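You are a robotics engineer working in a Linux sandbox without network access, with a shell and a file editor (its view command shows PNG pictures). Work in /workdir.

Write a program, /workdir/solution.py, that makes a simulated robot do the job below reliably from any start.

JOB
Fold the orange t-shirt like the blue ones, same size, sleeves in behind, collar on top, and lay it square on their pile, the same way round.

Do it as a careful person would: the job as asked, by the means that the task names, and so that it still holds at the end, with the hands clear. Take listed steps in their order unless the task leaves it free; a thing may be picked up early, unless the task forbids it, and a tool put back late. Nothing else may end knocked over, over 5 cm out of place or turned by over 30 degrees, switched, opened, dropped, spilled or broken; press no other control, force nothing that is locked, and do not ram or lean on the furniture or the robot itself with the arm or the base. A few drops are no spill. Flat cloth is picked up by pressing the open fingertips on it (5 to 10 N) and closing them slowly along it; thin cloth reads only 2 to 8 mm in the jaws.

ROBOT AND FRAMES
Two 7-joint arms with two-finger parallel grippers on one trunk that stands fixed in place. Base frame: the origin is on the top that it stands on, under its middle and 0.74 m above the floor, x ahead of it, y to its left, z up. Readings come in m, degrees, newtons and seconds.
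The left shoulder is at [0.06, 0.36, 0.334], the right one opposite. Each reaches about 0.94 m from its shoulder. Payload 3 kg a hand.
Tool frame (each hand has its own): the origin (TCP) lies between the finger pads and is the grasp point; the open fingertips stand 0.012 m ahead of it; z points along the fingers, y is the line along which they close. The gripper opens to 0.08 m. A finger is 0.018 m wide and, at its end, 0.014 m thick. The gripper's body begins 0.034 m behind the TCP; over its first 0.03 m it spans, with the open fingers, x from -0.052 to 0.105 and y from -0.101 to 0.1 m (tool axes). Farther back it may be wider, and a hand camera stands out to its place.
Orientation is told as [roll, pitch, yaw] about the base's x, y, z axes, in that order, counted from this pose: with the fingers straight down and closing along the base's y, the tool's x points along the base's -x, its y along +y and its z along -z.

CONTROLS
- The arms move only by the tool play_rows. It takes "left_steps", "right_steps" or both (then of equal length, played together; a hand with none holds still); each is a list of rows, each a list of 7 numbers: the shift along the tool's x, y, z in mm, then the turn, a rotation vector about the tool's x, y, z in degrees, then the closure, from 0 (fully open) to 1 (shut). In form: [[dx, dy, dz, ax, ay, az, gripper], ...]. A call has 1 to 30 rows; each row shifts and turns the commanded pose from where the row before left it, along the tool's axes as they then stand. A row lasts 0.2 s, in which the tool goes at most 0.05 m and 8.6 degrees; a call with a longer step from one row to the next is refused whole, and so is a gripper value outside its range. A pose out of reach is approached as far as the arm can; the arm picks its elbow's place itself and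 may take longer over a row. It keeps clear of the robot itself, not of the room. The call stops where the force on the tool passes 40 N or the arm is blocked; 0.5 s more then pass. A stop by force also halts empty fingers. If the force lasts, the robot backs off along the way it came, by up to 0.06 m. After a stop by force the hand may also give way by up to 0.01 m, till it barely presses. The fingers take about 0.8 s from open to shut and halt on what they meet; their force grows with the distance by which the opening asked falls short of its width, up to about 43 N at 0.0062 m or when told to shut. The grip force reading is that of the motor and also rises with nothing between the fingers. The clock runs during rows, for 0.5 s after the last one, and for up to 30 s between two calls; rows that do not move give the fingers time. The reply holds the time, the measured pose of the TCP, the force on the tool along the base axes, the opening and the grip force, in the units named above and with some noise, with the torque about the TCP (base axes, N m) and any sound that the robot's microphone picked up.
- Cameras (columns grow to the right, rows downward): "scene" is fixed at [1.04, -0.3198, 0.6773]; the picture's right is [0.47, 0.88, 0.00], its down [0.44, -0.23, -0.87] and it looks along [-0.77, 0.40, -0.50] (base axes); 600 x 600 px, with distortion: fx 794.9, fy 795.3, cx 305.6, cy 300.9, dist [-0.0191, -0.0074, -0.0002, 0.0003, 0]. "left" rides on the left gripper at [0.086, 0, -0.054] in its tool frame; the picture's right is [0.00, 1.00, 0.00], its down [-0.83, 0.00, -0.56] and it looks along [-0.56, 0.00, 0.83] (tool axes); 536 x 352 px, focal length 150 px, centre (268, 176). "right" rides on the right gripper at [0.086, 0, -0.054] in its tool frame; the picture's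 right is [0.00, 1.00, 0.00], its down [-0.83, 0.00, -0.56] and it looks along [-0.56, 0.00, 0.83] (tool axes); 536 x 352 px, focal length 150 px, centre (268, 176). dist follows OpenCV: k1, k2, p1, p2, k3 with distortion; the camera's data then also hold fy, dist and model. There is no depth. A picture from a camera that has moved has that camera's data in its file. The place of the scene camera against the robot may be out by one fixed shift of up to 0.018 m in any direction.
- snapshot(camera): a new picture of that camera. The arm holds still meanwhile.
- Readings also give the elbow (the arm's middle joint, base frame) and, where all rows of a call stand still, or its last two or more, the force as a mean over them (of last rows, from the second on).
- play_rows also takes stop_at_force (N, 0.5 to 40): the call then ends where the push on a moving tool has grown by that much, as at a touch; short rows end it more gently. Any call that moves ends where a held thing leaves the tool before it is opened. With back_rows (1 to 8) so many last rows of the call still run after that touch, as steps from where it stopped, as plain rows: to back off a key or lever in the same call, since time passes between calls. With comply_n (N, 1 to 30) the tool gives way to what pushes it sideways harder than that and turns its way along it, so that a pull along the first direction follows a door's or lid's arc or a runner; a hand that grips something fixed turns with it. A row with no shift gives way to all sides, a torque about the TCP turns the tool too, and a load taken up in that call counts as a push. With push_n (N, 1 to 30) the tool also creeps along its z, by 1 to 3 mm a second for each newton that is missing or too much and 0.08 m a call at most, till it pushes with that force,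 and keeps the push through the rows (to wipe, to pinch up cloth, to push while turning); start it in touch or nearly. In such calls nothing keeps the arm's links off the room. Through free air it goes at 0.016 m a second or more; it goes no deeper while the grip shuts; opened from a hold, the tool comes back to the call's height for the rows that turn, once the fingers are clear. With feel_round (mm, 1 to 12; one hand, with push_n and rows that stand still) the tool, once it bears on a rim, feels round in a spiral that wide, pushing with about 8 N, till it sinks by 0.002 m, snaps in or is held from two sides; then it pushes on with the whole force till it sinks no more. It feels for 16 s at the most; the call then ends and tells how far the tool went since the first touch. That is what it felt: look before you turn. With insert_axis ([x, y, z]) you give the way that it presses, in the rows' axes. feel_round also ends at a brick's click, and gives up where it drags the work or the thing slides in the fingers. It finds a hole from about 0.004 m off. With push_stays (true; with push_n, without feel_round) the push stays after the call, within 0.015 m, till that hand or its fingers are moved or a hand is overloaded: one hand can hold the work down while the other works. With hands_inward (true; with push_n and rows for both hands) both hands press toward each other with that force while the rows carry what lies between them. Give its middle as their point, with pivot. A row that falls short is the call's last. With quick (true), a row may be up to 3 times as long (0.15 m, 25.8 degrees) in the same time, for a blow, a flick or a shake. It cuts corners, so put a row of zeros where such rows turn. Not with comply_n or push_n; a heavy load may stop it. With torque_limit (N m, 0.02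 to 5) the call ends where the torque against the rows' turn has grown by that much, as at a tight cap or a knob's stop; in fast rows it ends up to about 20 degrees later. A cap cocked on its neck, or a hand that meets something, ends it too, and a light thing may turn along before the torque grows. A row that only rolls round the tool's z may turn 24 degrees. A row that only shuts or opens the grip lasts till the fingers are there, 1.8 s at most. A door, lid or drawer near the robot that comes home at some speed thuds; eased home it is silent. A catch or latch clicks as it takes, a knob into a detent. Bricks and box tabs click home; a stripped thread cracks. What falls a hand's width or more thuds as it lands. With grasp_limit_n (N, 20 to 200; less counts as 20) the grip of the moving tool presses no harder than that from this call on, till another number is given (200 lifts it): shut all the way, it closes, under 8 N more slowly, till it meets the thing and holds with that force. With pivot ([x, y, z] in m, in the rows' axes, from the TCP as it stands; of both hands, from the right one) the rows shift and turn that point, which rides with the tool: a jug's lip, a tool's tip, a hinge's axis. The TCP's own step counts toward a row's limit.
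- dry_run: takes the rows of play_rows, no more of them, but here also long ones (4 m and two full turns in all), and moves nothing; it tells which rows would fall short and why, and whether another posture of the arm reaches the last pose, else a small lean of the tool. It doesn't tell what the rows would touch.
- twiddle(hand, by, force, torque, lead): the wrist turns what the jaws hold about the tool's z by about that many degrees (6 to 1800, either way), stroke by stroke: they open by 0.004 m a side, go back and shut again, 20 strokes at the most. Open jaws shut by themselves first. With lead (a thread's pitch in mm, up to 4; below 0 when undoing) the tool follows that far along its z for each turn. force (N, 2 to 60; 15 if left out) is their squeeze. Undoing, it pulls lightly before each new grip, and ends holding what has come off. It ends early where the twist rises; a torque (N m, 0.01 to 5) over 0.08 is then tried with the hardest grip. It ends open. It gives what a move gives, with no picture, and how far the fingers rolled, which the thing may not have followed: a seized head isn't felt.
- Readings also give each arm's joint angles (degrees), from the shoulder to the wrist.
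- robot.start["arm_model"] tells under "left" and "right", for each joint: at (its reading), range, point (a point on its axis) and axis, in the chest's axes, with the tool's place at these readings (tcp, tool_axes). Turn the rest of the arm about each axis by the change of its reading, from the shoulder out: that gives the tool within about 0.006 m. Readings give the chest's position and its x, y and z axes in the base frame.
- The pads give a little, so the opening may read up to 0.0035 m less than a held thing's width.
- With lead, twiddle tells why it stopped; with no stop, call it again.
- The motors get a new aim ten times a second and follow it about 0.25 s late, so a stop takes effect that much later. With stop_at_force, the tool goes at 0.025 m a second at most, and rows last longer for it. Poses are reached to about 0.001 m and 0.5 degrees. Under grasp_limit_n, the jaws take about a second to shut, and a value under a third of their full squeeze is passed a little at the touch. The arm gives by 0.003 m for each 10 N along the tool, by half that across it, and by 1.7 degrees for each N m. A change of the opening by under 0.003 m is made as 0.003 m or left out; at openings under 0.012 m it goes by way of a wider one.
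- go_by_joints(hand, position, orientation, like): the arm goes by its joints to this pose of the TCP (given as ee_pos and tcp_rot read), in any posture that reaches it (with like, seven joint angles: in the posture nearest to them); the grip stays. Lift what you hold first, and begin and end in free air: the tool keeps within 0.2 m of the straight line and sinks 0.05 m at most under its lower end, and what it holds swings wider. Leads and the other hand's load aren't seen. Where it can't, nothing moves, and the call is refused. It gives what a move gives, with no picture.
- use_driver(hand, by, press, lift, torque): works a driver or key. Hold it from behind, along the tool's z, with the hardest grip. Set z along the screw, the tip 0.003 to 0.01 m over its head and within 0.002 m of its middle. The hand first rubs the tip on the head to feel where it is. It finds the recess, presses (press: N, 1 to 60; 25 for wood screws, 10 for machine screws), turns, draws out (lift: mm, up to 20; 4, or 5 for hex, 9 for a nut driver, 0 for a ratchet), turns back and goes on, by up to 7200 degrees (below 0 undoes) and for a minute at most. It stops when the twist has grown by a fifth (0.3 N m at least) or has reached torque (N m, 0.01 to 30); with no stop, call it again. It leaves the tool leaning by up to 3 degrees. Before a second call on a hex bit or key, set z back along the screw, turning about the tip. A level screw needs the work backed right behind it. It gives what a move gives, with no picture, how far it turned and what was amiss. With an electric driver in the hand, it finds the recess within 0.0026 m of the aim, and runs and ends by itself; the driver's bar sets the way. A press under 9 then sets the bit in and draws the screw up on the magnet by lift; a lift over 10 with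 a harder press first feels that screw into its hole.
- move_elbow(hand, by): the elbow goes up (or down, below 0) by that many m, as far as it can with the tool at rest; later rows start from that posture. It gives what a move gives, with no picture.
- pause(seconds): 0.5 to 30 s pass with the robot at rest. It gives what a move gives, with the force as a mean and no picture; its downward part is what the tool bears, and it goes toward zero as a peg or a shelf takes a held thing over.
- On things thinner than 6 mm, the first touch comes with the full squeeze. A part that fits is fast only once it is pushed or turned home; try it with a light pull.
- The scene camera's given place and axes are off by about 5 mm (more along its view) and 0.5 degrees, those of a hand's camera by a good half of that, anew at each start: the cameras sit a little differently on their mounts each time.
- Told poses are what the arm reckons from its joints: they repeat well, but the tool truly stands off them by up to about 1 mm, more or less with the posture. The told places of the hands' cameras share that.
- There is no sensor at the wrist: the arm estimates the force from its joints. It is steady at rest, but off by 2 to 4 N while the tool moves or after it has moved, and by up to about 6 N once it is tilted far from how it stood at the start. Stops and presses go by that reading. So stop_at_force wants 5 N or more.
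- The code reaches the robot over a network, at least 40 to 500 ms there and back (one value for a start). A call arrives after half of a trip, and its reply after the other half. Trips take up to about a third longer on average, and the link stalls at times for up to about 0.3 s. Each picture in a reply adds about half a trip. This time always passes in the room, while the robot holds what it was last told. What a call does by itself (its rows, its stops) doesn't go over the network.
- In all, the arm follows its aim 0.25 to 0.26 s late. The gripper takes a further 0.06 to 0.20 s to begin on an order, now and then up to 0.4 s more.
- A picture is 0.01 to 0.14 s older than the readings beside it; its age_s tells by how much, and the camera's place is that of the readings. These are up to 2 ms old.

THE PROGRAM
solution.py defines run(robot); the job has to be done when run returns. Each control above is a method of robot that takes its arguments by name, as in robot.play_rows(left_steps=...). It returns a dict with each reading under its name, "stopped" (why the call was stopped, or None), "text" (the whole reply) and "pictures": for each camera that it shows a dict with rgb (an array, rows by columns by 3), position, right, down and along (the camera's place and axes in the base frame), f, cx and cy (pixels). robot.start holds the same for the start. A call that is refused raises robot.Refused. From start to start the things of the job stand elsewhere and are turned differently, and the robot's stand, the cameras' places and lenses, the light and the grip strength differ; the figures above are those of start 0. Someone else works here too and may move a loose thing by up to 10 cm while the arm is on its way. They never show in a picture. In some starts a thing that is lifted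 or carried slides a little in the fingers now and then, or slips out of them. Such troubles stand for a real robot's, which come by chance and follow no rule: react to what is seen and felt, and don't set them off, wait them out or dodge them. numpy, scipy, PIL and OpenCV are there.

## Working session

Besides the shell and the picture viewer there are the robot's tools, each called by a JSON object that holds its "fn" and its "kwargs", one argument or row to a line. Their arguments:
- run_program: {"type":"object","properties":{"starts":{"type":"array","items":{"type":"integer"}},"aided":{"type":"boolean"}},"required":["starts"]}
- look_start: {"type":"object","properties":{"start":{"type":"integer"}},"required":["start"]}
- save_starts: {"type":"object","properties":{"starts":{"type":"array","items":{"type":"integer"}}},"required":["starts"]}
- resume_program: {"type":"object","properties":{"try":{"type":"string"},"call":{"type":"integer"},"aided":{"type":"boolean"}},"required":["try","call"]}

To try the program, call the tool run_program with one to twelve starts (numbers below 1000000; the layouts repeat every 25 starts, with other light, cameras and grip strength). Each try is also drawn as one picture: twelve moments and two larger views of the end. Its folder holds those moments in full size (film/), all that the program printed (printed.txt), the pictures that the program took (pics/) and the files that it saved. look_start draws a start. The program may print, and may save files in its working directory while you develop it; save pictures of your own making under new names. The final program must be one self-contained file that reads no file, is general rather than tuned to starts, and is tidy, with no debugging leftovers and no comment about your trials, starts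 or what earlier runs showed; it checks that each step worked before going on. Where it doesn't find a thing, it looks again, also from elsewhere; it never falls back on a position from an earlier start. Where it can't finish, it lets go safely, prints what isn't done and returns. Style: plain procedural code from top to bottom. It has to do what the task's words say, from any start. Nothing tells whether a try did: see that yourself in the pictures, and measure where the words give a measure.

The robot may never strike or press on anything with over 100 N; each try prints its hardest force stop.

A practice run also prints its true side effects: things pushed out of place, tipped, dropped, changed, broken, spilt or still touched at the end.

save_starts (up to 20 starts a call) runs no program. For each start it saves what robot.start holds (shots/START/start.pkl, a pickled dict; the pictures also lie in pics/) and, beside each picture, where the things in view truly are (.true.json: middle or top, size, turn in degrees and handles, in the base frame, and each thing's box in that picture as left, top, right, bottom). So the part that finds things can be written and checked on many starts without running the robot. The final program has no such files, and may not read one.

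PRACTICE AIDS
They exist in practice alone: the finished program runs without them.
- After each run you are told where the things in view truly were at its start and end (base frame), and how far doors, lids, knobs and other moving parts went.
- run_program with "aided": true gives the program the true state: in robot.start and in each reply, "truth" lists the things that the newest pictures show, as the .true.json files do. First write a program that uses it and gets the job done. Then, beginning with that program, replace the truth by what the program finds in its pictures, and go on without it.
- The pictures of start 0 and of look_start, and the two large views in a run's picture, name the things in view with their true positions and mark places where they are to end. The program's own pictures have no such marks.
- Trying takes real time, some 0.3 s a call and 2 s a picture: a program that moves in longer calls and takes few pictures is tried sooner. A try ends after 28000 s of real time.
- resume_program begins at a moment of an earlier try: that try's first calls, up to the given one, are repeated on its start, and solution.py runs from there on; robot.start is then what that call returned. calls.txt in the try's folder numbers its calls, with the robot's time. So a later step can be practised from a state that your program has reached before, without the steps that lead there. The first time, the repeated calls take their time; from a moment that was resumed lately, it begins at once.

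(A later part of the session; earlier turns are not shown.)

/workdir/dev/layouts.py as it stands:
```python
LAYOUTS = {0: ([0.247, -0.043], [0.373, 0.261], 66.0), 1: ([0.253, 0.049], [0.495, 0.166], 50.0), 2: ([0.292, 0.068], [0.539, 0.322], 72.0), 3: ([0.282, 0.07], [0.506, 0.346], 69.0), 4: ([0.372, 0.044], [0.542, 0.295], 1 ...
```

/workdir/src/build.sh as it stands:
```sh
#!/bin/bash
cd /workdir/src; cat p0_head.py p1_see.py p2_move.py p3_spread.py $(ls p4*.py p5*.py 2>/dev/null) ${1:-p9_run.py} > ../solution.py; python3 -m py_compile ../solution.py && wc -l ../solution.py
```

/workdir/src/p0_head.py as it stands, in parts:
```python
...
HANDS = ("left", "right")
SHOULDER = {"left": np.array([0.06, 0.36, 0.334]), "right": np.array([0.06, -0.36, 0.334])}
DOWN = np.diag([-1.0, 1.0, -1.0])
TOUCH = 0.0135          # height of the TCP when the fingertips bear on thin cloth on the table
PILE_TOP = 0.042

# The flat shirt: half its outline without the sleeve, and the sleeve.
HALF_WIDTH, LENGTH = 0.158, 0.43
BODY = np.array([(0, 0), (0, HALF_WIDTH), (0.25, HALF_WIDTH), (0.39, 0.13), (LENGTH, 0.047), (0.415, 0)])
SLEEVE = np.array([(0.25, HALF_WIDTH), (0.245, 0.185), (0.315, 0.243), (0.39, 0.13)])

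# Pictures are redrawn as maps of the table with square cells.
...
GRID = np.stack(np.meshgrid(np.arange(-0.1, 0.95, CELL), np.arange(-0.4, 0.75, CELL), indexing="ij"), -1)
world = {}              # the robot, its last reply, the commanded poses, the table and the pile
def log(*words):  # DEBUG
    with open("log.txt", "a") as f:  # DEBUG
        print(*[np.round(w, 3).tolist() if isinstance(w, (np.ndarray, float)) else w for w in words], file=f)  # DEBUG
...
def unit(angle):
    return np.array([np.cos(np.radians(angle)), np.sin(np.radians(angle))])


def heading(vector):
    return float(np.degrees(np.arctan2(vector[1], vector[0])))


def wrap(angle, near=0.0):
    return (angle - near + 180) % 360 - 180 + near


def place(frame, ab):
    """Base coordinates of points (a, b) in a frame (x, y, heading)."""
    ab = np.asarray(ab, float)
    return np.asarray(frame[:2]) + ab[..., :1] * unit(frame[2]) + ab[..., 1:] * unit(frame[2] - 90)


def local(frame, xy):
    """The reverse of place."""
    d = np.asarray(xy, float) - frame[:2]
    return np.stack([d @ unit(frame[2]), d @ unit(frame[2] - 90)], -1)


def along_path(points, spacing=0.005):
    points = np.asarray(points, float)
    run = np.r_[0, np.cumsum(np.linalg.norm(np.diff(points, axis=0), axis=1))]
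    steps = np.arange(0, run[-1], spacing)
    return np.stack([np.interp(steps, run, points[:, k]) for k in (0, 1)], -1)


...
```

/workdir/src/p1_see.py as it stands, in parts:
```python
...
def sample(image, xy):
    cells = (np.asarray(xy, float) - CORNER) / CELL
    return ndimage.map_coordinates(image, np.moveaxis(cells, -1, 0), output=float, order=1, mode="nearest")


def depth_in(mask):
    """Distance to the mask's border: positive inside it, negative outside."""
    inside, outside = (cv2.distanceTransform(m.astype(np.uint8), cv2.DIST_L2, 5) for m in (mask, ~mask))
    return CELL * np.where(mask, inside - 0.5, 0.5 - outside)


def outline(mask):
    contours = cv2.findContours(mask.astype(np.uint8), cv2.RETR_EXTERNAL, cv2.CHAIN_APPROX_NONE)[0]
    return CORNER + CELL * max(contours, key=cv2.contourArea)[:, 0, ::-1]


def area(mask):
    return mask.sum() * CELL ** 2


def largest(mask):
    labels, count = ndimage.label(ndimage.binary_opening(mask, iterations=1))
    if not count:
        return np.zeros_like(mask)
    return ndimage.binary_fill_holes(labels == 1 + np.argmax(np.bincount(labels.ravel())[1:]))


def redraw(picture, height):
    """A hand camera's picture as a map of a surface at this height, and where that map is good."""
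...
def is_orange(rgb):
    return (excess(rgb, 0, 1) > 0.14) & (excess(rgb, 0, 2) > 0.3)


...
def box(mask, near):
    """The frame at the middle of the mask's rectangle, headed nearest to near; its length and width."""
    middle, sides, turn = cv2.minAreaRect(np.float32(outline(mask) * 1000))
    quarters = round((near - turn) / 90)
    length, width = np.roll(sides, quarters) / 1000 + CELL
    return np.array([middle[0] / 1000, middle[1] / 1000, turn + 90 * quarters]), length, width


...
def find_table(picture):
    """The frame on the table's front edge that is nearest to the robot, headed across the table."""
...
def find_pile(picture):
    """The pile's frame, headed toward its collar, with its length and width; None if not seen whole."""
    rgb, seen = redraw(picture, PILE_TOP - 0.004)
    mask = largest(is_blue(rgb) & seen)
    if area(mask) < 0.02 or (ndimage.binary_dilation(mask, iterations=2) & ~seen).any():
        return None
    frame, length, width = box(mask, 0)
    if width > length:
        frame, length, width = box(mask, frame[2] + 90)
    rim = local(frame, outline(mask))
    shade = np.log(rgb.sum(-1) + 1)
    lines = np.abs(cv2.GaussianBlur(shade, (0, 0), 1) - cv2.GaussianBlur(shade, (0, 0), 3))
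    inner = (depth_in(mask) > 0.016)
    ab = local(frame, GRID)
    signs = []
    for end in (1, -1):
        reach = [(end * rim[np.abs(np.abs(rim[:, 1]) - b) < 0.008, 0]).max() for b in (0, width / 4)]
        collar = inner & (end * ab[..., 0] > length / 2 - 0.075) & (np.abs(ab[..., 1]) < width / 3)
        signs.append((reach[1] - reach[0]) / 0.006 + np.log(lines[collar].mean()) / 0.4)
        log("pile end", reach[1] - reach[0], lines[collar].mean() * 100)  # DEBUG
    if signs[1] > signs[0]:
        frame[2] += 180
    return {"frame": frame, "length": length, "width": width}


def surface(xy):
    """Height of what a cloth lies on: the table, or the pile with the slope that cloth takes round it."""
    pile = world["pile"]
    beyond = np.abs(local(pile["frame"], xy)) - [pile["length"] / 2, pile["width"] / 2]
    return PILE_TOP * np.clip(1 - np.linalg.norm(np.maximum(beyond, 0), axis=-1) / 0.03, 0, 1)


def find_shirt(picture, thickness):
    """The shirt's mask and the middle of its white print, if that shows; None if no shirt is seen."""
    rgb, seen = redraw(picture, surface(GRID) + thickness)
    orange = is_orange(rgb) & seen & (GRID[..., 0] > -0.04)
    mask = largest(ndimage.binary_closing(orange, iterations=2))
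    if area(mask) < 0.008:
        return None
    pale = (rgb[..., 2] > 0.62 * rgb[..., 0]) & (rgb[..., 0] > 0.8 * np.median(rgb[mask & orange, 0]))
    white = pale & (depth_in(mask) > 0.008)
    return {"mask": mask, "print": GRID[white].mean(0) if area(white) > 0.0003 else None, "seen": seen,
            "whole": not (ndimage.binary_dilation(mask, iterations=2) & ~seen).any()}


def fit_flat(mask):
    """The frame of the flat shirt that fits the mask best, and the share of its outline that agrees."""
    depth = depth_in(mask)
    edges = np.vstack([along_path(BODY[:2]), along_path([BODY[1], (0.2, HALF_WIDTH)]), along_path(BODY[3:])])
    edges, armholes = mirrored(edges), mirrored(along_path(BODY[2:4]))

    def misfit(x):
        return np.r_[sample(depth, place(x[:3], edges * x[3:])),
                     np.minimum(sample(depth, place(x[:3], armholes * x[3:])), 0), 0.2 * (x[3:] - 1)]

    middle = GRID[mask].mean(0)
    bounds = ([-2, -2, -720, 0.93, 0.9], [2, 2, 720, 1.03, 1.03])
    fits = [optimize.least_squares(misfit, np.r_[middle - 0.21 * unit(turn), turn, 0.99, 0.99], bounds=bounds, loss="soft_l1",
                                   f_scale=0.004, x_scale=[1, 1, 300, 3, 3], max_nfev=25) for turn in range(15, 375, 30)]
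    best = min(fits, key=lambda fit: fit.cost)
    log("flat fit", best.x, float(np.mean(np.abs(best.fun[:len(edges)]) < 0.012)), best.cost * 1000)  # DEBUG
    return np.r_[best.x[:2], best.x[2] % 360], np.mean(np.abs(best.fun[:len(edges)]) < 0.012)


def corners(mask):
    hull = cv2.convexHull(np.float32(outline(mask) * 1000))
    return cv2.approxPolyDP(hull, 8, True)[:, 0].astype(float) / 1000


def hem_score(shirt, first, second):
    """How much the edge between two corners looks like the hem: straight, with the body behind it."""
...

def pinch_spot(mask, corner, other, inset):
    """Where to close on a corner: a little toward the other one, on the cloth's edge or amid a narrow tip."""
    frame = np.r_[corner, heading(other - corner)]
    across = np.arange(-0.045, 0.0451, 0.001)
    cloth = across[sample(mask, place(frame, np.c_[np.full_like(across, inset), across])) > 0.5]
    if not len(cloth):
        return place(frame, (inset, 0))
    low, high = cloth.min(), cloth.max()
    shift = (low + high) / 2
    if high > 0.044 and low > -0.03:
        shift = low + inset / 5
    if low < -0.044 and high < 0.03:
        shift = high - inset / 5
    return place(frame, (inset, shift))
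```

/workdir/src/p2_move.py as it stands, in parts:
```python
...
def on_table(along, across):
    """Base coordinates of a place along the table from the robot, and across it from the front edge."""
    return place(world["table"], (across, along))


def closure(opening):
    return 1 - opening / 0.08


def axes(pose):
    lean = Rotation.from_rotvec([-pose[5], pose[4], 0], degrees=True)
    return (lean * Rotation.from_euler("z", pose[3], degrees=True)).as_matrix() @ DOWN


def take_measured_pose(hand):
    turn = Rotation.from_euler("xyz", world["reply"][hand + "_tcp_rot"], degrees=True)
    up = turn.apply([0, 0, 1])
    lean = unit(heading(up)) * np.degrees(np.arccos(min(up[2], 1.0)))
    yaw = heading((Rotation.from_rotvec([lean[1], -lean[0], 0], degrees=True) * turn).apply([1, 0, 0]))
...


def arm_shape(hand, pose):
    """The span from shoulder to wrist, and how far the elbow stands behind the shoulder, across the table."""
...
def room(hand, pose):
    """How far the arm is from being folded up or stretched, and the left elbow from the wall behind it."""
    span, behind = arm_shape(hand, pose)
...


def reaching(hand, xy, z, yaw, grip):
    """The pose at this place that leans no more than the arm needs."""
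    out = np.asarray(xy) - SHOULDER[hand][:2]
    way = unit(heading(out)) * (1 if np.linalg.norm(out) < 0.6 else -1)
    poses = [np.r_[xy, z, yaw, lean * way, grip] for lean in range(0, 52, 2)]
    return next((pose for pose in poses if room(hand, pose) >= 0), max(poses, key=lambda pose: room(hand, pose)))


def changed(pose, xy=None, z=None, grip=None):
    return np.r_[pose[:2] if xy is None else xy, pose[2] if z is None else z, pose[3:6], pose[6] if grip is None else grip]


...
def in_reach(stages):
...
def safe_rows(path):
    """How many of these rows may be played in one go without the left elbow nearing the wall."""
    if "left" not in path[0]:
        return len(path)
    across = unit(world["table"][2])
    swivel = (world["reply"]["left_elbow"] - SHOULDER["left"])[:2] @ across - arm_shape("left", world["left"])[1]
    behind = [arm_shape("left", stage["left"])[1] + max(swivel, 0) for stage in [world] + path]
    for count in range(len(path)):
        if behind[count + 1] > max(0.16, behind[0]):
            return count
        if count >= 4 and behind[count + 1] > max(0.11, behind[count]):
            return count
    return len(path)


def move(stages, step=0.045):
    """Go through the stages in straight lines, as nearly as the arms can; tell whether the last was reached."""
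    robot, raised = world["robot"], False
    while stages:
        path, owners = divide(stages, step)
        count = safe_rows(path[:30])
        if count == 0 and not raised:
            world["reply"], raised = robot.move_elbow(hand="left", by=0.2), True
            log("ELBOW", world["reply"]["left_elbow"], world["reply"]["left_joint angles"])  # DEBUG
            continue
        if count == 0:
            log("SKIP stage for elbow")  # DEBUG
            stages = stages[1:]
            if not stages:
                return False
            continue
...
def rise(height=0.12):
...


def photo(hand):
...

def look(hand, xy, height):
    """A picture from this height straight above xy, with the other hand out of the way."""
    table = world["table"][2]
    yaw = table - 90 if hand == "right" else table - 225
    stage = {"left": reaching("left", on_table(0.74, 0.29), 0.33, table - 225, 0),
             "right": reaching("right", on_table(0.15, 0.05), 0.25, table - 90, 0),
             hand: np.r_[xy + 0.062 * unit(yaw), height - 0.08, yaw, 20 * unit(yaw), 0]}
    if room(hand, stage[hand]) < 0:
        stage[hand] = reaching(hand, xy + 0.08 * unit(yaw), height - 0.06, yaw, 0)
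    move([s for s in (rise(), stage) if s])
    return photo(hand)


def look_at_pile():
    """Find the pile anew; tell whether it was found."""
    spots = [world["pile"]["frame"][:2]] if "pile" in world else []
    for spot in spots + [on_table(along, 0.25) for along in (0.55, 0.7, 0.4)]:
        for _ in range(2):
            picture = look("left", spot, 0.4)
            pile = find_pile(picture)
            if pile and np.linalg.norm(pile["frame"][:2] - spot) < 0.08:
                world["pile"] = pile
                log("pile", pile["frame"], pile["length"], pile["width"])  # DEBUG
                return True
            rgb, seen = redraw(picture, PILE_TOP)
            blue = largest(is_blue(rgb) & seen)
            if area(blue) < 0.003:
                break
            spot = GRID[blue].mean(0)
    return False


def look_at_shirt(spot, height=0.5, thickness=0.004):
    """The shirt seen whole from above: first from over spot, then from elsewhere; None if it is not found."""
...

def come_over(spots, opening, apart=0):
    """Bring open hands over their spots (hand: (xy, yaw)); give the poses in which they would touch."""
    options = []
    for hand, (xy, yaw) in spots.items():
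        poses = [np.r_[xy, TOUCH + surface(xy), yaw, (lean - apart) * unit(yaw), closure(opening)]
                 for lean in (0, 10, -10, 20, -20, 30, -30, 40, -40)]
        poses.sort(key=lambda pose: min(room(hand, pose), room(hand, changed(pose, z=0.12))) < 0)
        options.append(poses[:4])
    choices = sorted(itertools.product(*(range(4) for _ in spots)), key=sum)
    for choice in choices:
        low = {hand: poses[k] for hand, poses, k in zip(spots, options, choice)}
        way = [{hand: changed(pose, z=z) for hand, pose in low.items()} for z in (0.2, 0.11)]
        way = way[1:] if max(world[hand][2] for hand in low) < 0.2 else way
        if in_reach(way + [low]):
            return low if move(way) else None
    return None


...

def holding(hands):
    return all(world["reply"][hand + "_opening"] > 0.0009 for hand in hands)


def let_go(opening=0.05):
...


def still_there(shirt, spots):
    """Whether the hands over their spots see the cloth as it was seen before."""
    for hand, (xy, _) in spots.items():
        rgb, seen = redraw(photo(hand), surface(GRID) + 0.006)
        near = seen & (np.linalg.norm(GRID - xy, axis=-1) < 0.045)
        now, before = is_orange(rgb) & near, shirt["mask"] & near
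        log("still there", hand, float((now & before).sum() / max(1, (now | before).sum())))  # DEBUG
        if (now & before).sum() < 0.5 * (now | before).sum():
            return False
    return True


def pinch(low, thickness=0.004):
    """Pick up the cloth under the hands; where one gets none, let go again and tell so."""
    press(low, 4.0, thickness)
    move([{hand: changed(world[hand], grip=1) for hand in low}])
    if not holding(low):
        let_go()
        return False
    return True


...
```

```bash
cd /workdir/src && python3 - <<'EOF'
s=open('p0_head.py').read()
s=s.replace('''TOUCH = 0.0135          # height of the TCP when the fingertips bear on thin cloth on the table
PILE_TOP = 0.042
''','''PILE_TOP = 0.042

# The underside of a hand in its tool frame, without the fingers: the body and the camera.
UNDERSIDE = np.array([(x, y, -0.034) for x in (-0.05, 0, 0.035) for y in np.linspace(-0.1, 0.1, 7)]
                     + [(x, y, -0.034) for x in (0.07, 0.107) for y in (-0.03, 0.03)])
''')
s=s.replace('''SLEEVE = np.array([(0.25, HALF_WIDTH), (0.245, 0.185), (0.315, 0.243), (0.39, 0.13)])
''','').replace("# The flat shirt: half its outline without the sleeve, and the sleeve.","# Half the outline of the flat shirt, without its sleeve.")
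open('p0_head.py','w').write(s)

s=open('p1_see.py').read()
a=s.index('def surface'); b=s.index('def find_shirt')
s=s[:a]+'''def off_pile(xy):
    """Distance from the pile's outline: positive outside it, negative on top of it."""
    pile = world["pile"]
    beyond = np.abs(local(pile["frame"], xy)) - [pile["length"] / 2, pile["width"] / 2]
    return np.linalg.norm(np.maximum(beyond, 0), axis=-1) + np.minimum(beyond.max(-1), 0)


def surface(xy):
    """Height of what a cloth lies on: the table, or the pile with the slope that cloth takes round it."""
    return PILE_TOP * np.clip(1 - off_pile(xy) / 0.03, 0, 1)


'''+s[b:]
s=s.replace('''    return {"frame": frame, "length": length, "width": width}''','''    return {"frame": frame, "length": length + 0.008, "width": width + 0.003}''')
s+='''def span(mask, frame, b, low, high):
    """From where to where the cloth reaches along the line b of a frame, between a = low and a = high."""
    a = np.arange(low, high, 0.001)
    cloth = a[sample(mask, place(frame, np.c_[a, np.full_like(a, b)])) > 0.5]
    return (cloth[0], cloth[-1]) if len(cloth) else (np.nan, np.nan)


def side_at(mask, frame, a, side):
    """How far the cloth reaches out to this side (1 right, -1 left) of a frame at the place a."""
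    return span(mask, np.r_[place(frame, (a, 0)), frame[2] - 90 * side], 0, -0.05, 0.3)[1]


'''
a=s.index('def pinch_spot'); b=s.index('def span')
s=s[:a]+'''def pinch_spot(mask, corner, other, inset):
    """Where to close on a corner: a little toward the other one, on the cloth's edge or amid a narrow tip."""
    frame = np.r_[place(np.r_[corner, heading(other - corner)], (inset, 0)), heading(other - corner) + 90]
    low, high = np.nan_to_num(span(mask, frame, 0, -0.045, 0.046))
    shift = (low + high) / 2
    if high > 0.044 and low > -0.03:
        shift = low + inset / 5
    if low < -0.044 and high < 0.03:
        shift = high - inset / 5
    return place(frame, (shift, 0))


'''+s[b:]
a=s.index('def fit_flat'); b=s.index('def corners')
s=s[:a]+'''def fit_flat(mask, turns=range(15, 375, 30), sides=(1, -1)):
    """The frame of the flat shirt that fits the mask best, and the share of its outline that agrees.

    Only the given sides of the shirt are taken to lie open.
    """
    depth = depth_in(mask)
    half = np.vstack([along_path([BODY[0], BODY[1], (0.2, HALF_WIDTH)]), along_path(BODY[3:])])
    edges = np.vstack([(half if side in sides else half[half[:, 1] < 0.06]) * [1, side] for side in (1, -1)])
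    armholes = np.vstack([along_path(BODY[2:4]) * [1, side] for side in sides])

    def misfit(x):
        return np.r_[sample(depth, place(x[:3], edges * x[3:])),
                     np.minimum(sample(depth, place(x[:3], armholes * x[3:])), 0), 0.2 * (x[3:] - 1)]

    middle = GRID[mask].mean(0)
    bounds = ([-2, -2, -720, 0.9, 0.9], [2, 2, 720, 1.03, 1.03])
    starts = [np.r_[place(np.r_[middle, turn], (-0.21, -0.04 * sum(sides))), turn, 0.97, 0.98] for turn in turns]
    fits = [optimize.least_squares(misfit, start, bounds=bounds, loss="soft_l1", f_scale=0.004,
                                   x_scale=[1, 1, 300, 3, 3], max_nfev=25) for start in starts]
    best = min(fits, key=lambda fit: fit.cost)
    log("flat fit", best.x, float(np.mean(np.abs(best.fun[:len(edges)]) < 0.012)), best.cost * 1000)  # DEBUG
    return np.r_[best.x[:2], best.x[2] % 360], np.mean(np.abs(best.fun[:len(edges)]) < 0.012)


'''+s[b:]
open('p1_see.py','w').write(s)

s=open('p2_move.py').read()
a=s.index('def reaching'); b=s.index('def changed')
s=s[:a]+'''def lowest(pose, opening=0.055):
    """The lowest height of the TCP at which neither fingers nor hand bear on the table or the pile."""
    tips = [(x, y, 0.012) for x in (-0.009, 0.009) for y in np.linspace(-1, 1, 5) * (opening / 2 + 0.016)]
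    parts = np.vstack([tips, UNDERSIDE]) @ axes(pose).T
    over_pile = off_pile(pose[:2] + parts[:, :2]) < 0.012 if "pile" in world else 0
    return np.max(PILE_TOP * over_pile - parts[:, 2]) + 0.0015


def reaching(hand, xy, z, yaw, grip=1, lean=(0, 0)):
    """The pose at this place, clear of the pile, that leans no more than the arm needs."""
    out = np.asarray(xy) - SHOULDER[hand][:2]
    way = unit(heading(out)) * (1 if np.linalg.norm(out) < 0.6 else -1)
    poses = [np.r_[xy, z, yaw, lean + more * way, grip] for more in range(0, 52, 2)]
    pose = next((pose for pose in poses if room(hand, pose) >= 0), max(poses, key=lambda pose: room(hand, pose)))
    return changed(pose, z=max(z, lowest(pose) + 0.006))


'''+s[b:]
s=s.replace('''        if count == 0 and not raised:
            world["reply"], raised''','''        if count == 0 and not raised and arm_shape("left", world["left"])[0] > 0.26:
            world["reply"], raised''')
s=s.replace("if behind[count + 1] > max(0.16, behind[0]):","if behind[count + 1] > max(0.175, behind[0]):")
s=s.replace("if count >= 4 and behind[count + 1] > max(0.11, behind[count]):","if count >= 4 and behind[count + 1] > max(0.125, behind[count]):")
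a=s.index('def look(hand'); b=s.index('def look_at_pile')
s=s[:a]+'''def aside(hand):
    """A pose in which the hand is out of the other's way and view."""
    if hand == "left":
        return reaching("left", on_table(0.74, 0.29), 0.33, world["table"][2] - 225, 0)
    return reaching("right", on_table(0.15, 0.05), 0.25, world["table"][2] - 45, 0)


def look(hand, xy, height):
    """A picture from this height straight above xy, or from as near to that as the arm gets."""
    yaw = world["table"][2] - (0 if hand == "right" else 225)
    for share in np.linspace(0, 1, 11):
        spot = xy + share * (on_table(0.35, 0.15) - xy)
        pose = np.r_[spot + 0.062 * unit(yaw), height - 0.08, yaw, 20 * unit(yaw), 0]
        if room(hand, pose) >= 0:
            break
    move([stage for stage in (rise(), {"left": aside("left"), "right": aside("right"), hand: pose}) if stage])
    return photo(hand)


'''+s[b:]
a=s.index('def come_over'); b=s.index('def holding')
s=s[:a]+'''def touch_poses(hand, spots, yaw, opening, leans=(0, 10, -10, 20)):
    """The poses, best first, in which both fingertips would bear on the table or both on top of the pile."""
    found = []
    for (rank, xy), turn, lean in itertools.product(enumerate(spots), (0, 20, -20), leans):
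        pose = np.r_[xy, 0, yaw + turn, lean * unit(yaw + turn), closure(opening)]
        pose[2] = lowest(pose, opening)
        on_top = off_pile(xy + np.outer([1, -1], unit(yaw + turn + 90)) * (opening / 2 + 0.007)).max() < -0.008
        if pose[2] - PILE_TOP * on_top > 0.017 or local(world["table"], xy)[0] < 0.008 or np.linalg.norm(xy) < 0.08:
            continue
        if min(room(hand, pose), room(hand, changed(pose, z=0.11))) > -0.004:
            found.append((rank + abs(turn) / 15 + abs(lean) / 12, pose))
    return [pose for _, pose in sorted(found, key=lambda entry: entry[0])]


def come_over(options):
    """Bring the hands over the first of their touch poses that the arms can reach together, and give these."""
    pairs = sorted(itertools.product(*(enumerate(poses) for poses in options.values())), key=lambda pair: sum(k for k, _ in pair))
    pairs = [dict(zip(options, (pose for _, pose in pair))) for pair in pairs]
    pairs = [pair for pair in pairs if len(pair) == 1 or wrists_apart(pair) > 0.178]
    if not pairs:
        return None
    idle = {hand: aside(hand) for hand in HANDS if hand not in options}
    move([{**idle, **{hand: reaching(hand, pose[:2], 0.17, pose[3], pose[6], pose[4:6]) for hand, pose in pairs[0].items()}}])
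    for low in pairs[:12]:
        over = {hand: changed(pose, z=pose[2] + 0.09) for hand, pose in low.items()}
        if in_reach([over, low]):
            return low if move([over]) else None
    return None


def wrists_apart(stage):
    left, right = (stage[hand][:3] - 0.22 * axes(stage[hand])[:, 2] for hand in HANDS)
    return np.linalg.norm((left - right)[:2])


def press(low, force, thickness):
    """Sink in small steps till each hand bears on the cloth with this force or is at its lowest."""
    move([{hand: changed(pose, z=pose[2] + thickness + above) for hand, pose in low.items()} for above in (0.035, 0.02, 0.01)])
    free = {hand: world["reply"][hand + "_wrist_force"][2] for hand in low}
    left_to_go = {hand: world["reply"][hand + "_ee_pos"][2] - pose[2] for hand, pose in low.items()}
    sink = {hand: left_to_go[hand] - thickness for hand in low}
    while sink:
        move([{hand: changed(world[hand], z=world[hand][2] - by) for hand, by in sink.items()}], step=0.005)
        left_to_go = {hand: left_to_go[hand] - by for hand, by in sink.items()}
        sink = {hand: min(0.002, rest) for hand, rest in left_to_go.items()
                if rest > 0.0005 and world["reply"][hand + "_wrist_force"][2] - free[hand] < force}
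        if world["reply"]["stopped"]:
            sink = {hand: by for hand, by in sink.items() if hand + " hand" not in world["reply"]["text"]}


'''+s[b:]
a=s.index('def pinch(low'); 
s=s[:a]+'''def pinch(low, thickness=0.003):
    """Pick up the cloth under the hands; where one gets none, let go again and tell so."""
    press(low, 4.0, thickness)
    for _ in range(3):
        if move([{hand: changed(world[hand], grip=1) for hand in low}]):
            break
        move([{hand: changed(world[hand], z=world[hand][2] + 0.001, grip=closure(0.03)) for hand in low}])
    if holding(low) and all(world["reply"][hand + "_opening"] < 0.025 for hand in low):
        return True
    let_go()
    return False


def slide(low, ways, thickness):
    """Press the open hands on the cloth and push it along their ways (hand: list of (xy, yaw))."""
    press(low, 3.0, thickness)
    stages = [{hand: np.r_[xy, world[hand][2], yaw, world[hand][4:]] for hand, (xy, yaw) in zip(ways, goals)}
              for goals in zip(*ways.values())]
    move(stages, step=0.02)


def both(middle, along, gap, z, splay=(0, 0)):
    """A stage with the shut hands gap apart round middle; along is the heading from the right to the left."""
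    stage = {"left": reaching("left", middle + gap / 2 * unit(along), z, along - 180, 1, splay[0] * unit(along)),
             "right": reaching("right", middle - gap / 2 * unit(along), z, along, 1, -splay[1] * unit(along))}
    while wrists_apart(stage) < 0.178:
        stage["right"][4:6] -= unit(along)
    return stage


def carry(frame, gap, way, splay=(0, 0), step=0.035):
    """Take both hands along a way of points (a, z) on the axis of a frame, the left hand on the frame's right."""
    points = np.vstack([along_path(way, step - 0.001), way[-1]])[1:]
    return move([both(place(frame, (a, 0)), frame[2] - 90, gap, z, splay) for a, z in points], step=0.045)


'''
open('p2_move.py','w').write(s)
EOF
cat > p3_spread.py <<'EOF'
# ---------------------------------------------------------------- spreading the shirt

def free_lane(reach, across):
    """How far along the table a thing may lie that reaches so far toward the pile at these places across it."""
    for along in np.arange(0.33, 0.1, -0.005):
        if min(off_pile(on_table(along + more, a)) for a in across for more in (reach / 2, reach)) > 0:
            break
    return along


def hands_for(first, second):
    """The two places as (right hand's, left hand's), or None if the arms would have to cross."""
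    for right, left in ((first, second), (second, first)):
        if 8 < heading(left - right) < 165 and np.linalg.norm(left - right) > 0.2:
            return right, left
    return None


def choose_corners(shirt, flat, held):
    """Pairs of corners to lift the shirt by, best first, each with the kind of hold that it gives."""
    rim, across = outline(shirt["mask"]), world["table"][2]
    choices = []
    if flat is not None:
        ab = local(flat, rim)
        hem = {side: rim[np.argmax(side * ab[:, 1] - ab[:, 0])] for side in (1, -1)}
        facing = flat[2] if shirt["print"] is not None else flat[2] + 180
        if abs(wrap(facing - across)) < 45:
            side = 1 if abs(wrap(flat[2] - across)) < 90 else -1
            choices.append((3, hem[side], rim[np.argmax(side * ab[:, 1] + 0.6 * ab[:, 0])], "side"))
        choices.append((2, hem[1], hem[-1], "hem"))
    for first, second in itertools.combinations(corners(shirt["mask"]), 2):
        score = hem_score(shirt, first, second)
        if held is not None and local(world["table"], (first + second) / 2)[0] < held:
            score -= 0.3
        if score > 0.66 and area(shirt["mask"]) > 0.05:
            choices.append((1 + score, first, second, "hem"))
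        choices.append((np.linalg.norm(second - first), first, second, "tips"))
    choices.sort(key=lambda choice: -choice[0])
    log("choices", *[np.r_[c[0], c[1], c[2]] for c in choices[:3]])  # DEBUG
    return [(*hands_for(first, second), hold) for _, first, second, hold in choices if hands_for(first, second)]


def corner_poses(shirt, right, left, inset):
    options = {}
    for hand, corner, other in (("left", left, right), ("right", right, left)):
        spots = [pinch_spot(shirt["mask"], corner, other, inset + more) for more in (0, 0.01, 0.02)]
        options[hand] = touch_poses(hand, spots, heading(left - right) - 180 * (hand == "left"), 0.055)
    return options


def push_into_the_open(shirt):
    """Slide the shirt toward the place where both hands get at it best."""
    depth = depth_in(shirt["mask"]) - 1 * (off_pile(GRID) < 0.06)
    spot = GRID[np.unravel_index(np.argmax(depth), depth.shape)]
    shift = on_table(free_lane(0.18, (0.05, 0.15, 0.25)), 0.17) - GRID[shirt["mask"]].mean(0)
    shift *= min(1, 0.12 / np.linalg.norm(shift))
    low = come_over({"right": touch_poses("right", [spot], 90, 0.06, (0,))})
    if low:
        slide(low, {"right": [(spot + shift, low["right"][3])]}, 0.016)


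def stretch(middle, along, gap, z):
    """Draw the hands apart till the cloth between them is just taut; give their distance."""
    def pull():
        return (np.array(world["reply"]["right_wrist_force"]) - world["reply"]["left_wrist_force"])[:2] @ unit(along)

    slack = np.clip(pull(), -2, 2)
    while gap < 0.5 and holding(HANDS):
        gap += 0.016
        if not move([both(middle, along, gap, z)]):
            break
        log("pull", gap, pull() - slack)  # DEBUG
        if pull() - slack > 6:
            return gap - 0.008
    return gap


def lay_out(hold):
    """Lift what the hands hold, pull it taut and trail it across the table to the front edge.

    Held by two tips, the shirt only needs to show its lower end, which is laid beside the pile.
    """
    across = world["table"][2]
    gap = max(0.2, np.linalg.norm((world["left"] - world["right"])[:2]) - 0.005)
    middle, high = on_table(0.3, 0.2), 0.46 if hold == "hem" else 0.41
    move([rise(0.13), both(middle, across - 90, gap, high)])
    gap = stretch(middle, across - 90, gap, high)
    if hold == "tips":
        lane = max(free_lane(0.21, (0.1, 0.15, 0.2, 0.25)), gap / 2 + 0.01)
        way = [(0.31, 0.39), (0.27, 0.335), (0.15, 0.23), (0.045, 0.13), (0.06, 0.07)]
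    else:
        lane = max(free_lane(0.26, (0.3, 0.35, 0.4)), 0.295, gap / 2 + 0.13)
        way = [(0.455, 0.45), (0.395, 0.39), (0.22, 0.205), (0.035, 0.021)]
    frame = np.r_[on_table(lane, 0), across]
    log("lane", float(lane), hold)  # DEBUG
    move([both(place(frame, (way[0][0], 0)), across - 90, gap, way[0][1])])
    carry(frame, gap, way)
    let_go()


def spread():
    """Lay the shirt flat on its front with the hem at the table's edge; give what is seen and its frame."""
    held, inset, pushed = None, 0.021, False
    for _ in range(10):
        world["tag"] = "spread"  # DEBUG
        shirt = look_at_shirt(on_table(0.29, 0.23))
        if shirt is None:
            return None
        frame, agreed = fit_flat(shirt["mask"])
        log("shirt", area(shirt["mask"]), shirt["print"], frame, float(agreed))  # DEBUG
        flat = frame if agreed > 0.8 else None
        if flat is not None and shirt["print"] is None and abs(wrap(frame[2] - world["table"][2])) < 20:
            return shirt, frame
        if world.get("lays", 0) >= LAYS: return None  # DEBUG
        for right, left, hold in choose_corners(shirt, flat, held)[:5 if pushed else 1]:
            low = come_over(corner_poses(shirt, right, left, inset))
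            log("spots", right, left, hold, low)  # DEBUG
            if low:
                break
        else:
            push_into_the_open(shirt)
            pushed = True
            continue
        world["tag"] = "raw_hover"  # DEBUG
        if not still_there(shirt, low):
            continue
        if pinch(low):
            lay_out(hold)
            held, inset, pushed = None if hold == "hem" else 0.1, 0.021, False
            world["lays"] = world.get("lays", 0) + 1  # DEBUG
        else:
            inset += 0.01
    return None


EOF
python3 - <<'EOF'
s=open('/workdir/src/p2_move.py').read()
s=s.replace('''def still_there(shirt, spots):''','''def still_there(shirt, low):''').replace('''    for hand, (xy, _) in spots.items():
        rgb, seen = redraw(photo(hand), surface(GRID) + 0.006)
        near = seen & (np.linalg.norm(GRID - xy, axis=-1) < 0.045)''','''    for hand, pose in low.items():
        rgb, seen = redraw(photo(hand), surface(GRID) + 0.006)
        near = seen & (np.linalg.norm(GRID - pose[:2], axis=-1) < 0.045)''')
open('/workdir/src/p2_move.py','w').write(s)
EOF
cat > p4_fold.py <<'EOF'
# ---------------------------------------------------------------- folding

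def sleeve_tip(mask, frame, side):
    """The place (a, b) of the shirt's outermost point on this side, above its waist."""
    ab = local(frame, outline(mask))
    ab = ab[ab[:, 0] > 0.18]
    return ab[np.argmax(side * ab[:, 1])]


def side_poses(mask, frame, side):
    """Touch poses for the left hand on the sleeve's end and the right one on the hem's corner."""
    tip, sleeve, hem = sleeve_tip(mask, frame, side), [], []
    for inset in (0.02, 0.03, 0.04, 0.05):
        b = tip[1] - side * inset
        sleeve.append((np.mean(span(mask, frame, b, 0.2, 0.42)), b))
    for inset in (0.013, 0.023, 0.033):
        b = side * (side_at(mask, frame, 0.035, side) - inset)
        hem.append((span(mask, frame, b - side * 0.015, -0.04, 0.1)[0] + 0.025, b))
    sleeve, hem = ([place(frame, ab) for ab in spots if np.isfinite(ab).all()] for spots in (sleeve, hem))
    return {"left": touch_poses("left", sleeve, frame[2] - 180, 0.04), "right": touch_poses("right", hem, frame[2], 0.04)}


def fold_side(shirt, frame, side, line):
    """Turn sleeve and side over onto the back, about a line this far from the shirt's middle."""
    low = come_over(side_poses(shirt["mask"], frame, side))
    log("side", side, line, low)  # DEBUG
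    if low is None or not pinch(low):
        return False
    stages = []
    for turn in np.linspace(0, np.pi, 11)[1:]:
        stage = {}
        for hand, pose in low.items():
            a, b = local(frame, pose[:2])
            radius = side * b - line - SIDE_SHORT
            z = pose[2] + (0.021 - pose[2]) * turn / np.pi + 0.8 * radius * np.sin(turn)
            stage[hand] = reaching(hand, place(frame, (a, b - side * radius * (1 - np.cos(turn)))), z, pose[3])
        stages.append(stage)
    move(stages)
    held = holding(HANDS)
    let_go(0.04)
    return held


def draw_in(frame, line, by):
    """Slide the shirt toward the robot with both hands on its folded side."""
    spots = {"left": place(frame, (0.28, 0.04 - line)), "right": place(frame, (0.085, 0.04 - line))}
    low = come_over({"left": touch_poses("left", [spots["left"]], frame[2] - 180, 0.04),
                     "right": touch_poses("right", [spots["right"]], frame[2], 0.04)})
    if low:
        shift = by * unit(world["table"][2] + 90)
        slide(low, {hand: [(pose[:2] + shift, pose[3])] for hand, pose in low.items()}, 0.005)


def fold_sides(shirt, frame):
    """Fold both sides in to the pile's width, the near one first; give what is seen then, or None."""
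    line = world["pile"]["width"] / 2
    if not fold_side(shirt, frame, -1, line):
        return None
    for _ in range(3):
        world["tag"] = "near"  # DEBUG
        shirt = look_at_shirt(place(frame, (0.21, 0)), 0.45)
        if shirt is None:
            return None
        frame, agreed = fit_flat(shirt["mask"], [frame[2]], (1,))
        near = [side_at(shirt["mask"], frame, a, -1) for a in (0.04, 0.12, 0.2, 0.28, 0.36)]
        lane = local(world["table"], place(frame, (0.2, 0)))[1]
        wanted = max(0.16, min(free_lane(0.2, (0.02, 0.06)), free_lane(0.15, (0.1, 0.2, 0.3, 0.4))))
        log("near edge", np.array(near), frame, float(agreed), "lane", lane, float(wanted))  # DEBUG
        options = side_poses(shirt["mask"], frame, 1)
        if lane < wanted + 0.02 and all(options.values()):
            break
        draw_in(frame, line, max(lane - wanted, 0.025))
    if not fold_side(shirt, frame, 1, (3 * line - np.mean(near)) / 2):
        return None
    world["tag"] = "strip"  # DEBUG
    return look_at_shirt(place(frame, (0.21, 0)), 0.45, 0.008)


def end_poses(mask, frame, width, inset, opening):
    """Touch poses for both hands on the corners at the low end of a frame's axis, which lies amid the cloth."""
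    options = {}
    for hand, side in zip(HANDS, (1, -1) if 0 < wrap(frame[2] - 90) else (-1, 1)):
        b = side * max(0.066, width / 2 - 0.022)
        spot = place(frame, (span(mask, frame, b, -0.26, 0)[0] + inset, b))
        yaw = wrap(frame[2] - 90) % 180 - 180 * (hand == "left")
        options[hand] = [pose for pose in touch_poses(hand, [spot], yaw, opening, (-6, -3, -9, 0, -12)) if pose[3] == yaw]
    return options


def grasp_frame():
    """The frame between the hands, with the left one on its right, their distance and their outward leans."""
    line = (world["left"] - world["right"])[:2]
    splay = world["left"][4:6] @ unit(heading(line)), -world["right"][4:6] @ unit(heading(line))
    return np.r_[(world["left"] + world["right"])[:2] / 2, heading(line) + 90], np.linalg.norm(line), splay


def fold_in_half(strip):
    """Bring the hem up to the shoulders; give what is seen then, or None."""
    frame, length, width = box(strip["mask"], world["table"][2])
    log("strip", frame, length, width, area(strip["mask"]) / length / width, np.array([[side_at(strip["mask"], frame, a, s) for a in (-0.18, -0.1, 0, 0.08, 0.15)] for s in (-1, 1)]))  # DEBUG
    low = come_over(end_poses(strip["mask"], frame, width, 0.003, 0.05))
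    log("half", low)  # DEBUG
    if low is None or not pinch(low, 0.005):
        return None
    hem, gap, splay = grasp_frame()
    hem[2] = frame[2]
    carry(hem, gap, [(0, 0.02), (-0.01, 0.1), (-0.02, 0.2)], splay)
    world["tag"] = "raw_up"  # DEBUG
    rgb, seen = redraw(photo("left"), 0.008)
    cloth = largest(is_orange(rgb) & seen & (np.abs(local(hem, GRID)[..., 1]) < 0.15))
    if not holding(HANDS) or not cloth.any():
        carry(hem, gap, [(-0.02, 0.2), (0, 0.04)], splay)
        let_go()
        return None
    top = local(hem, GRID[cloth])[:, 0].max()
    end = top - max(0.04, 2 * world["pile"]["length"] - length + HALF_SHORT)
    log("top", top, end)  # DEBUG
    carry(hem, gap, [(-0.02, 0.2), (end - 0.19, 0.185), (end - 0.09, 0.125), (end - 0.025, 0.065), (end, 0.035)], splay, 0.03)
    let_go(0.04)
    world["tag"] = "packet"  # DEBUG
    return look_at_shirt(place(hem, (top - 0.11, 0)), 0.38, 0.015)


def turn_packet(packet):
    """Slide and turn the packet till its folded end lies ready for both hands; give what is seen and its frame."""
    frame = box(packet["mask"], world["table"][2])[0]
    goal = np.r_[on_table(0.3, 0.16), world["table"][2] - 165]
    while off_pile(goal[:2]) < 0.165 and local(world["table"], goal[:2])[1] > 0.15:
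        goal[:2] += 0.005 * unit(world["table"][2] + 90)
    for _ in range(3):
        turn = wrap(goal[2] - frame[2], -90)
        log("packet", frame, box(packet["mask"], frame[2])[1:], "goal", goal, turn)  # DEBUG
        if abs(turn) < 30 and np.linalg.norm(frame[:2] - goal[:2]) < 0.04:
            return packet, frame
        yaw = wrap(2 * (frame[2] + 90), 2 * (140 - turn / 2)) / 2
        low = come_over({"right": touch_poses("right", [frame[:2]], yaw, 0.08, (0,))[:1]})
        if low is None:
            return None
        slide(low, {"right": [(goal[:2], low["right"][3]), (goal[:2], low["right"][3] + turn)]}, 0.016)
        world["tag"] = "turned"  # DEBUG
        packet = look_at_shirt(goal[:2], 0.38, 0.015)
        if packet is None:
            return None
        frame = box(packet["mask"], frame[2] + 0.88 * turn)[0]
    return None


def stack(packet, frame):
    """Lift the packet by its folded end and lay it on the pile, collar first, so that it turns face up."""
    low = come_over(end_poses(packet["mask"], frame, box(packet["mask"], frame[2])[2], 0.007, 0.06))
    log("stack", low)  # DEBUG
    if low is None or not pinch(low, 0.009):
        return False
    fold, gap, splay = grasp_frame()
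    gap += 0.004
    carry(fold, gap, [(0, 0.02), (0, 0.08), (-0.05, 0.17), (-0.05, 0.31)], splay, 0.045)
    pile = world["pile"]["frame"].copy()
    pile[2] = wrap(pile[2], world["table"][2])
    way = np.array([(0.125, 0.27), (0.12, 0.225), (0.085, 0.18), (-0.055, 0.055), (-0.092, 0.03)]) + [0, PILE_TOP]
    move([both(place(pile, (way[0, 0], 0)), pile[2] - 90, gap, way[0, 1], splay)])
    world["tag"] = "raw_hang"; photo("left")  # DEBUG
    carry(pile, gap, way, splay)
    let_go(0.04)
    return True


EOF
cat > p9_run.py <<'EOF'
def begin(robot):
    """Take stock of the hands, the table and the pile; tell whether both of these were found."""
    world.clear()
    world.update(robot=robot, reply=robot.start, table=np.array([0.0, 0.0, 135.0]))
    if "left_ee_pos" not in robot.start: world["reply"] = robot.pause(seconds=0.5)  # DEBUG
    for hand, yaw in zip(HANDS, (-90, 90)):
        world[hand] = np.r_[0, 0, 0, yaw, 0, 0, max(0, closure(world["reply"][hand + "_opening"]))]
        take_measured_pose(hand)
    world["table"] = np.r_[0.388 * unit(-45), 135]
    table = find_table(look("right", on_table(0.29, 0.23), 0.5))
    log("table", table)
    world["table"] = table
    return look_at_pile()


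LAYS = 4
SIDE_SHORT = 0.007
HALF_SHORT = 0.025
def run(robot):
    begin(robot)
    flat = spread()
    strip = flat and fold_sides(*flat)
    packet = strip and fold_in_half(strip)
    turned = packet and turn_packet(packet)
    if turned and stack(*turned):
        world["tag"] = "end"
        end = find_shirt(look("left", world["pile"]["frame"][:2], 0.4), 0.012)
        f, l, w = box(end["mask"], world["pile"]["frame"][2])
        log("END", local(world["pile"]["frame"], f[:2]), f[2] - world["pile"]["frame"][2], l, w)
EOF
./build.sh; cd ..; python3 - <<'EOF'
exec(open('solution.py').read())
import sys; sys.path.insert(0,'dev')
from layouts import LAYOUTS
world['table']=np.r_[0.388*unit(-45),135]
import time
for i,(h,c,y) in LAYOUTS.items():
    world['pile']=dict(frame=np.r_[c,y+90],length=0.225,width=0.188)
    t=time.time()
    print(i,'tips %.3f hem %.3f far %.3f %.3f'%(free_lane(0.21,(0.1,0.15,0.2,0.25)),free_lane(0.26,(0.3,0.35,0.4)),free_lane(0.2,(0.02,0.06)),free_lane(0.15,(0.1,0.2,0.3,0.4))),end=' | ')
    f=world['pile']['frame']
    for a,z in ((0.125,0.312),(0.12,0.267),(-0.092,0.072)):
        s=both(place(f,(a,0)),f[2]-90,0.14,z,(6,6)); print('L%2.0f %5.3f R%2.0f %5.3f'%(np.hypot(*s['left'][4:6]),min(0,room('left',s['left'])),np.hypot(*s['right'][4:6]),min(0,room('right',s['right']))),end=' ;')
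    print(' %.2f'%(time.time()-t))
EOF
```

```text
933 ../solution.py
0 tips 0.160 hem 0.105 far 0.330 0.200 | L25 0.000 R 6 0.000 ;L21 0.000 R 6 0.000 ;L 6 0.000 R 6 0.000 ; 0.08
1 tips 0.150 hem 0.330 far 0.180 0.215 | L 6 0.000 R 6 0.000 ;L 6 0.000 R 6 0.000 ;L 6 0.000 R 6 0.000 ; 0.05
2 tips 0.285 hem 0.225 far 0.330 0.330 | L 6 0.000 R 6 0.000 ;L 6 0.000 R 6 0.000 ;L 6 0.000 R 6 0.000 ; 0.02
3 tips 0.300 hem 0.225 far 0.330 0.330 | L 6 0.000 R 6 0.000 ;L 6 0.000 R 6 0.000 ;L 6 0.000 R 6 0.000 ; 0.02
4 tips 0.260 hem 0.270 far 0.330 0.325 | L 6 0.000 R23 0.000 ;L 6 0.000 R19 0.000 ;L 6 0.000 R 6 0.000 ; 0.03
5 tips 0.290 hem 0.300 far 0.330 0.330 | L 6 0.000 R32 0.000 ;L 6 0.000 R29 0.000 ;L 6 0.000 R 6 0.000 ; 0.03
6 tips 0.240 hem 0.210 far 0.330 0.305 | L 6 0.000 R 6 0.000 ;L 6 0.000 R 6 0.000 ;L 6 0.000 R 6 0.000 ; 0.05
7 tips 0.330 hem 0.330 far 0.330 0.330 | L 6 0.000 R56 -0.018 ;L 6 0.000 R56 -0.016 ;L 6 0.000 R40 0.000 ; 0.03
8 tips 0.110 hem 0.105 far 0.330 0.180 | L10 0.000 R 6 0.000 ;L 6 0.000 R 6 0.000 ;L 6 0.000 R 6 0.000 ; 0.10
9 tips 0.280 hem 0.215 far 0.330 0.325 | L 6 0.000 R 6 0.000 ;L 6 0.000 R 6 0.000 ;L 6 0.000 R 6 0.000 ; 0.03
10 tips 0.330 hem 0.280 far 0.330 0.330 | L 6 0.000 R18 0.000 ;L 6 0.000 R16 0.000 ;L 6 0.000 R10 0.000 ; 0.04
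11 tips 0.180 hem 0.130 far 0.330 0.240 | L 6 0.000 R 6 0.000 ;L 6 0.000 R 6 0.000 ;L 6 0.000 R 6 0.000 ; 0.06
12 tips 0.230 hem 0.205 far 0.330 0.315 | L 6 0.000 R26 0.000 ;L 6 0.000 R22 0.000 ;L 6 0.000 R 6 0.000 ; 0.03
13 tips 0.330 hem 0.330 far 0.330 0.330 | L 6 0.000 R32 0.000 ;L 6 0.000 R30 0.000 ;L 6 0.000 R12 0.000 ; 0.01
14 tips 0.320 hem 0.330 far 0.330 0.330 | L 6 0.000 R10 0.000 ;L 6 0.000 R 8 0.000 ;L 6 0.000 R 6 0.000 ; 0.01
15 tips 0.330 hem 0.275 far 0.330 0.330 | L 6 0.000 R14 0.000 ;L 6 0.000 R12 0.000 ;L 6 0.000 R28 0.000 ; 0.02
16 tips 0.270 hem 0.320 far 0.330 0.330 | L 6 0.000 R 6 0.000 ;L 6 0.000 R 6 0.000 ;L 6 0.000 R13 0.000 ; 0.02
17 tips 0.320 hem 0.300 far 0.330 0.330 | L 6 0.000 R54 -0.028 ;L 6 0.000 R54 -0.024 ;L 6 0.000 R 6 0.000 ; 0.02
18 tips 0.150 hem 0.330 far 0.330 0.210 | L 6 0.000 R 6 0.000 ;L 6 0.000 R 6 0.000 ;L 6 0.000 R 6 0.000 ; 0.03
19 tips 0.275 hem 0.220 far 0.330 0.330 | L 6 0.000 R 6 0.000 ;L 6 0.000 R 6 0.000 ;L 6 0.000 R 6 0.000 ; 0.02
20 tips 0.285 hem 0.220 far 0.330 0.330 | L 6 0.000 R 6 0.000 ;L 6 0.000 R 6 0.000 ;L 6 0.000 R 6 0.000 ; 0.02
21 tips 0.145 hem 0.105 far 0.330 0.195 | L10 0.000 R 6 0.000 ;L 6 0.000 R 6 0.000 ;L 6 0.000 R 6 0.000 ; 0.04
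22 tips 0.115 hem 0.260 far 0.330 0.195 | L13 0.000 R 6 0.000 ;L 8 0.000 R 6 0.000 ;L 6 0.000 R 6 0.000 ; 0.04
23 tips 0.325 hem 0.270 far 0.330 0.330 | L 6 0.000 R16 0.000 ;L 6 0.000 R14 0.000 ;L 6 0.000 R 6 0.000 ; 0.02
24 tips 0.270 hem 0.330 far 0.320 0.330 | L 6 0.000 R 6 0.000 ;L 6 0.000 R 6 0.000 ;L 6 0.000 R 6 0.000 ; 0.02
```

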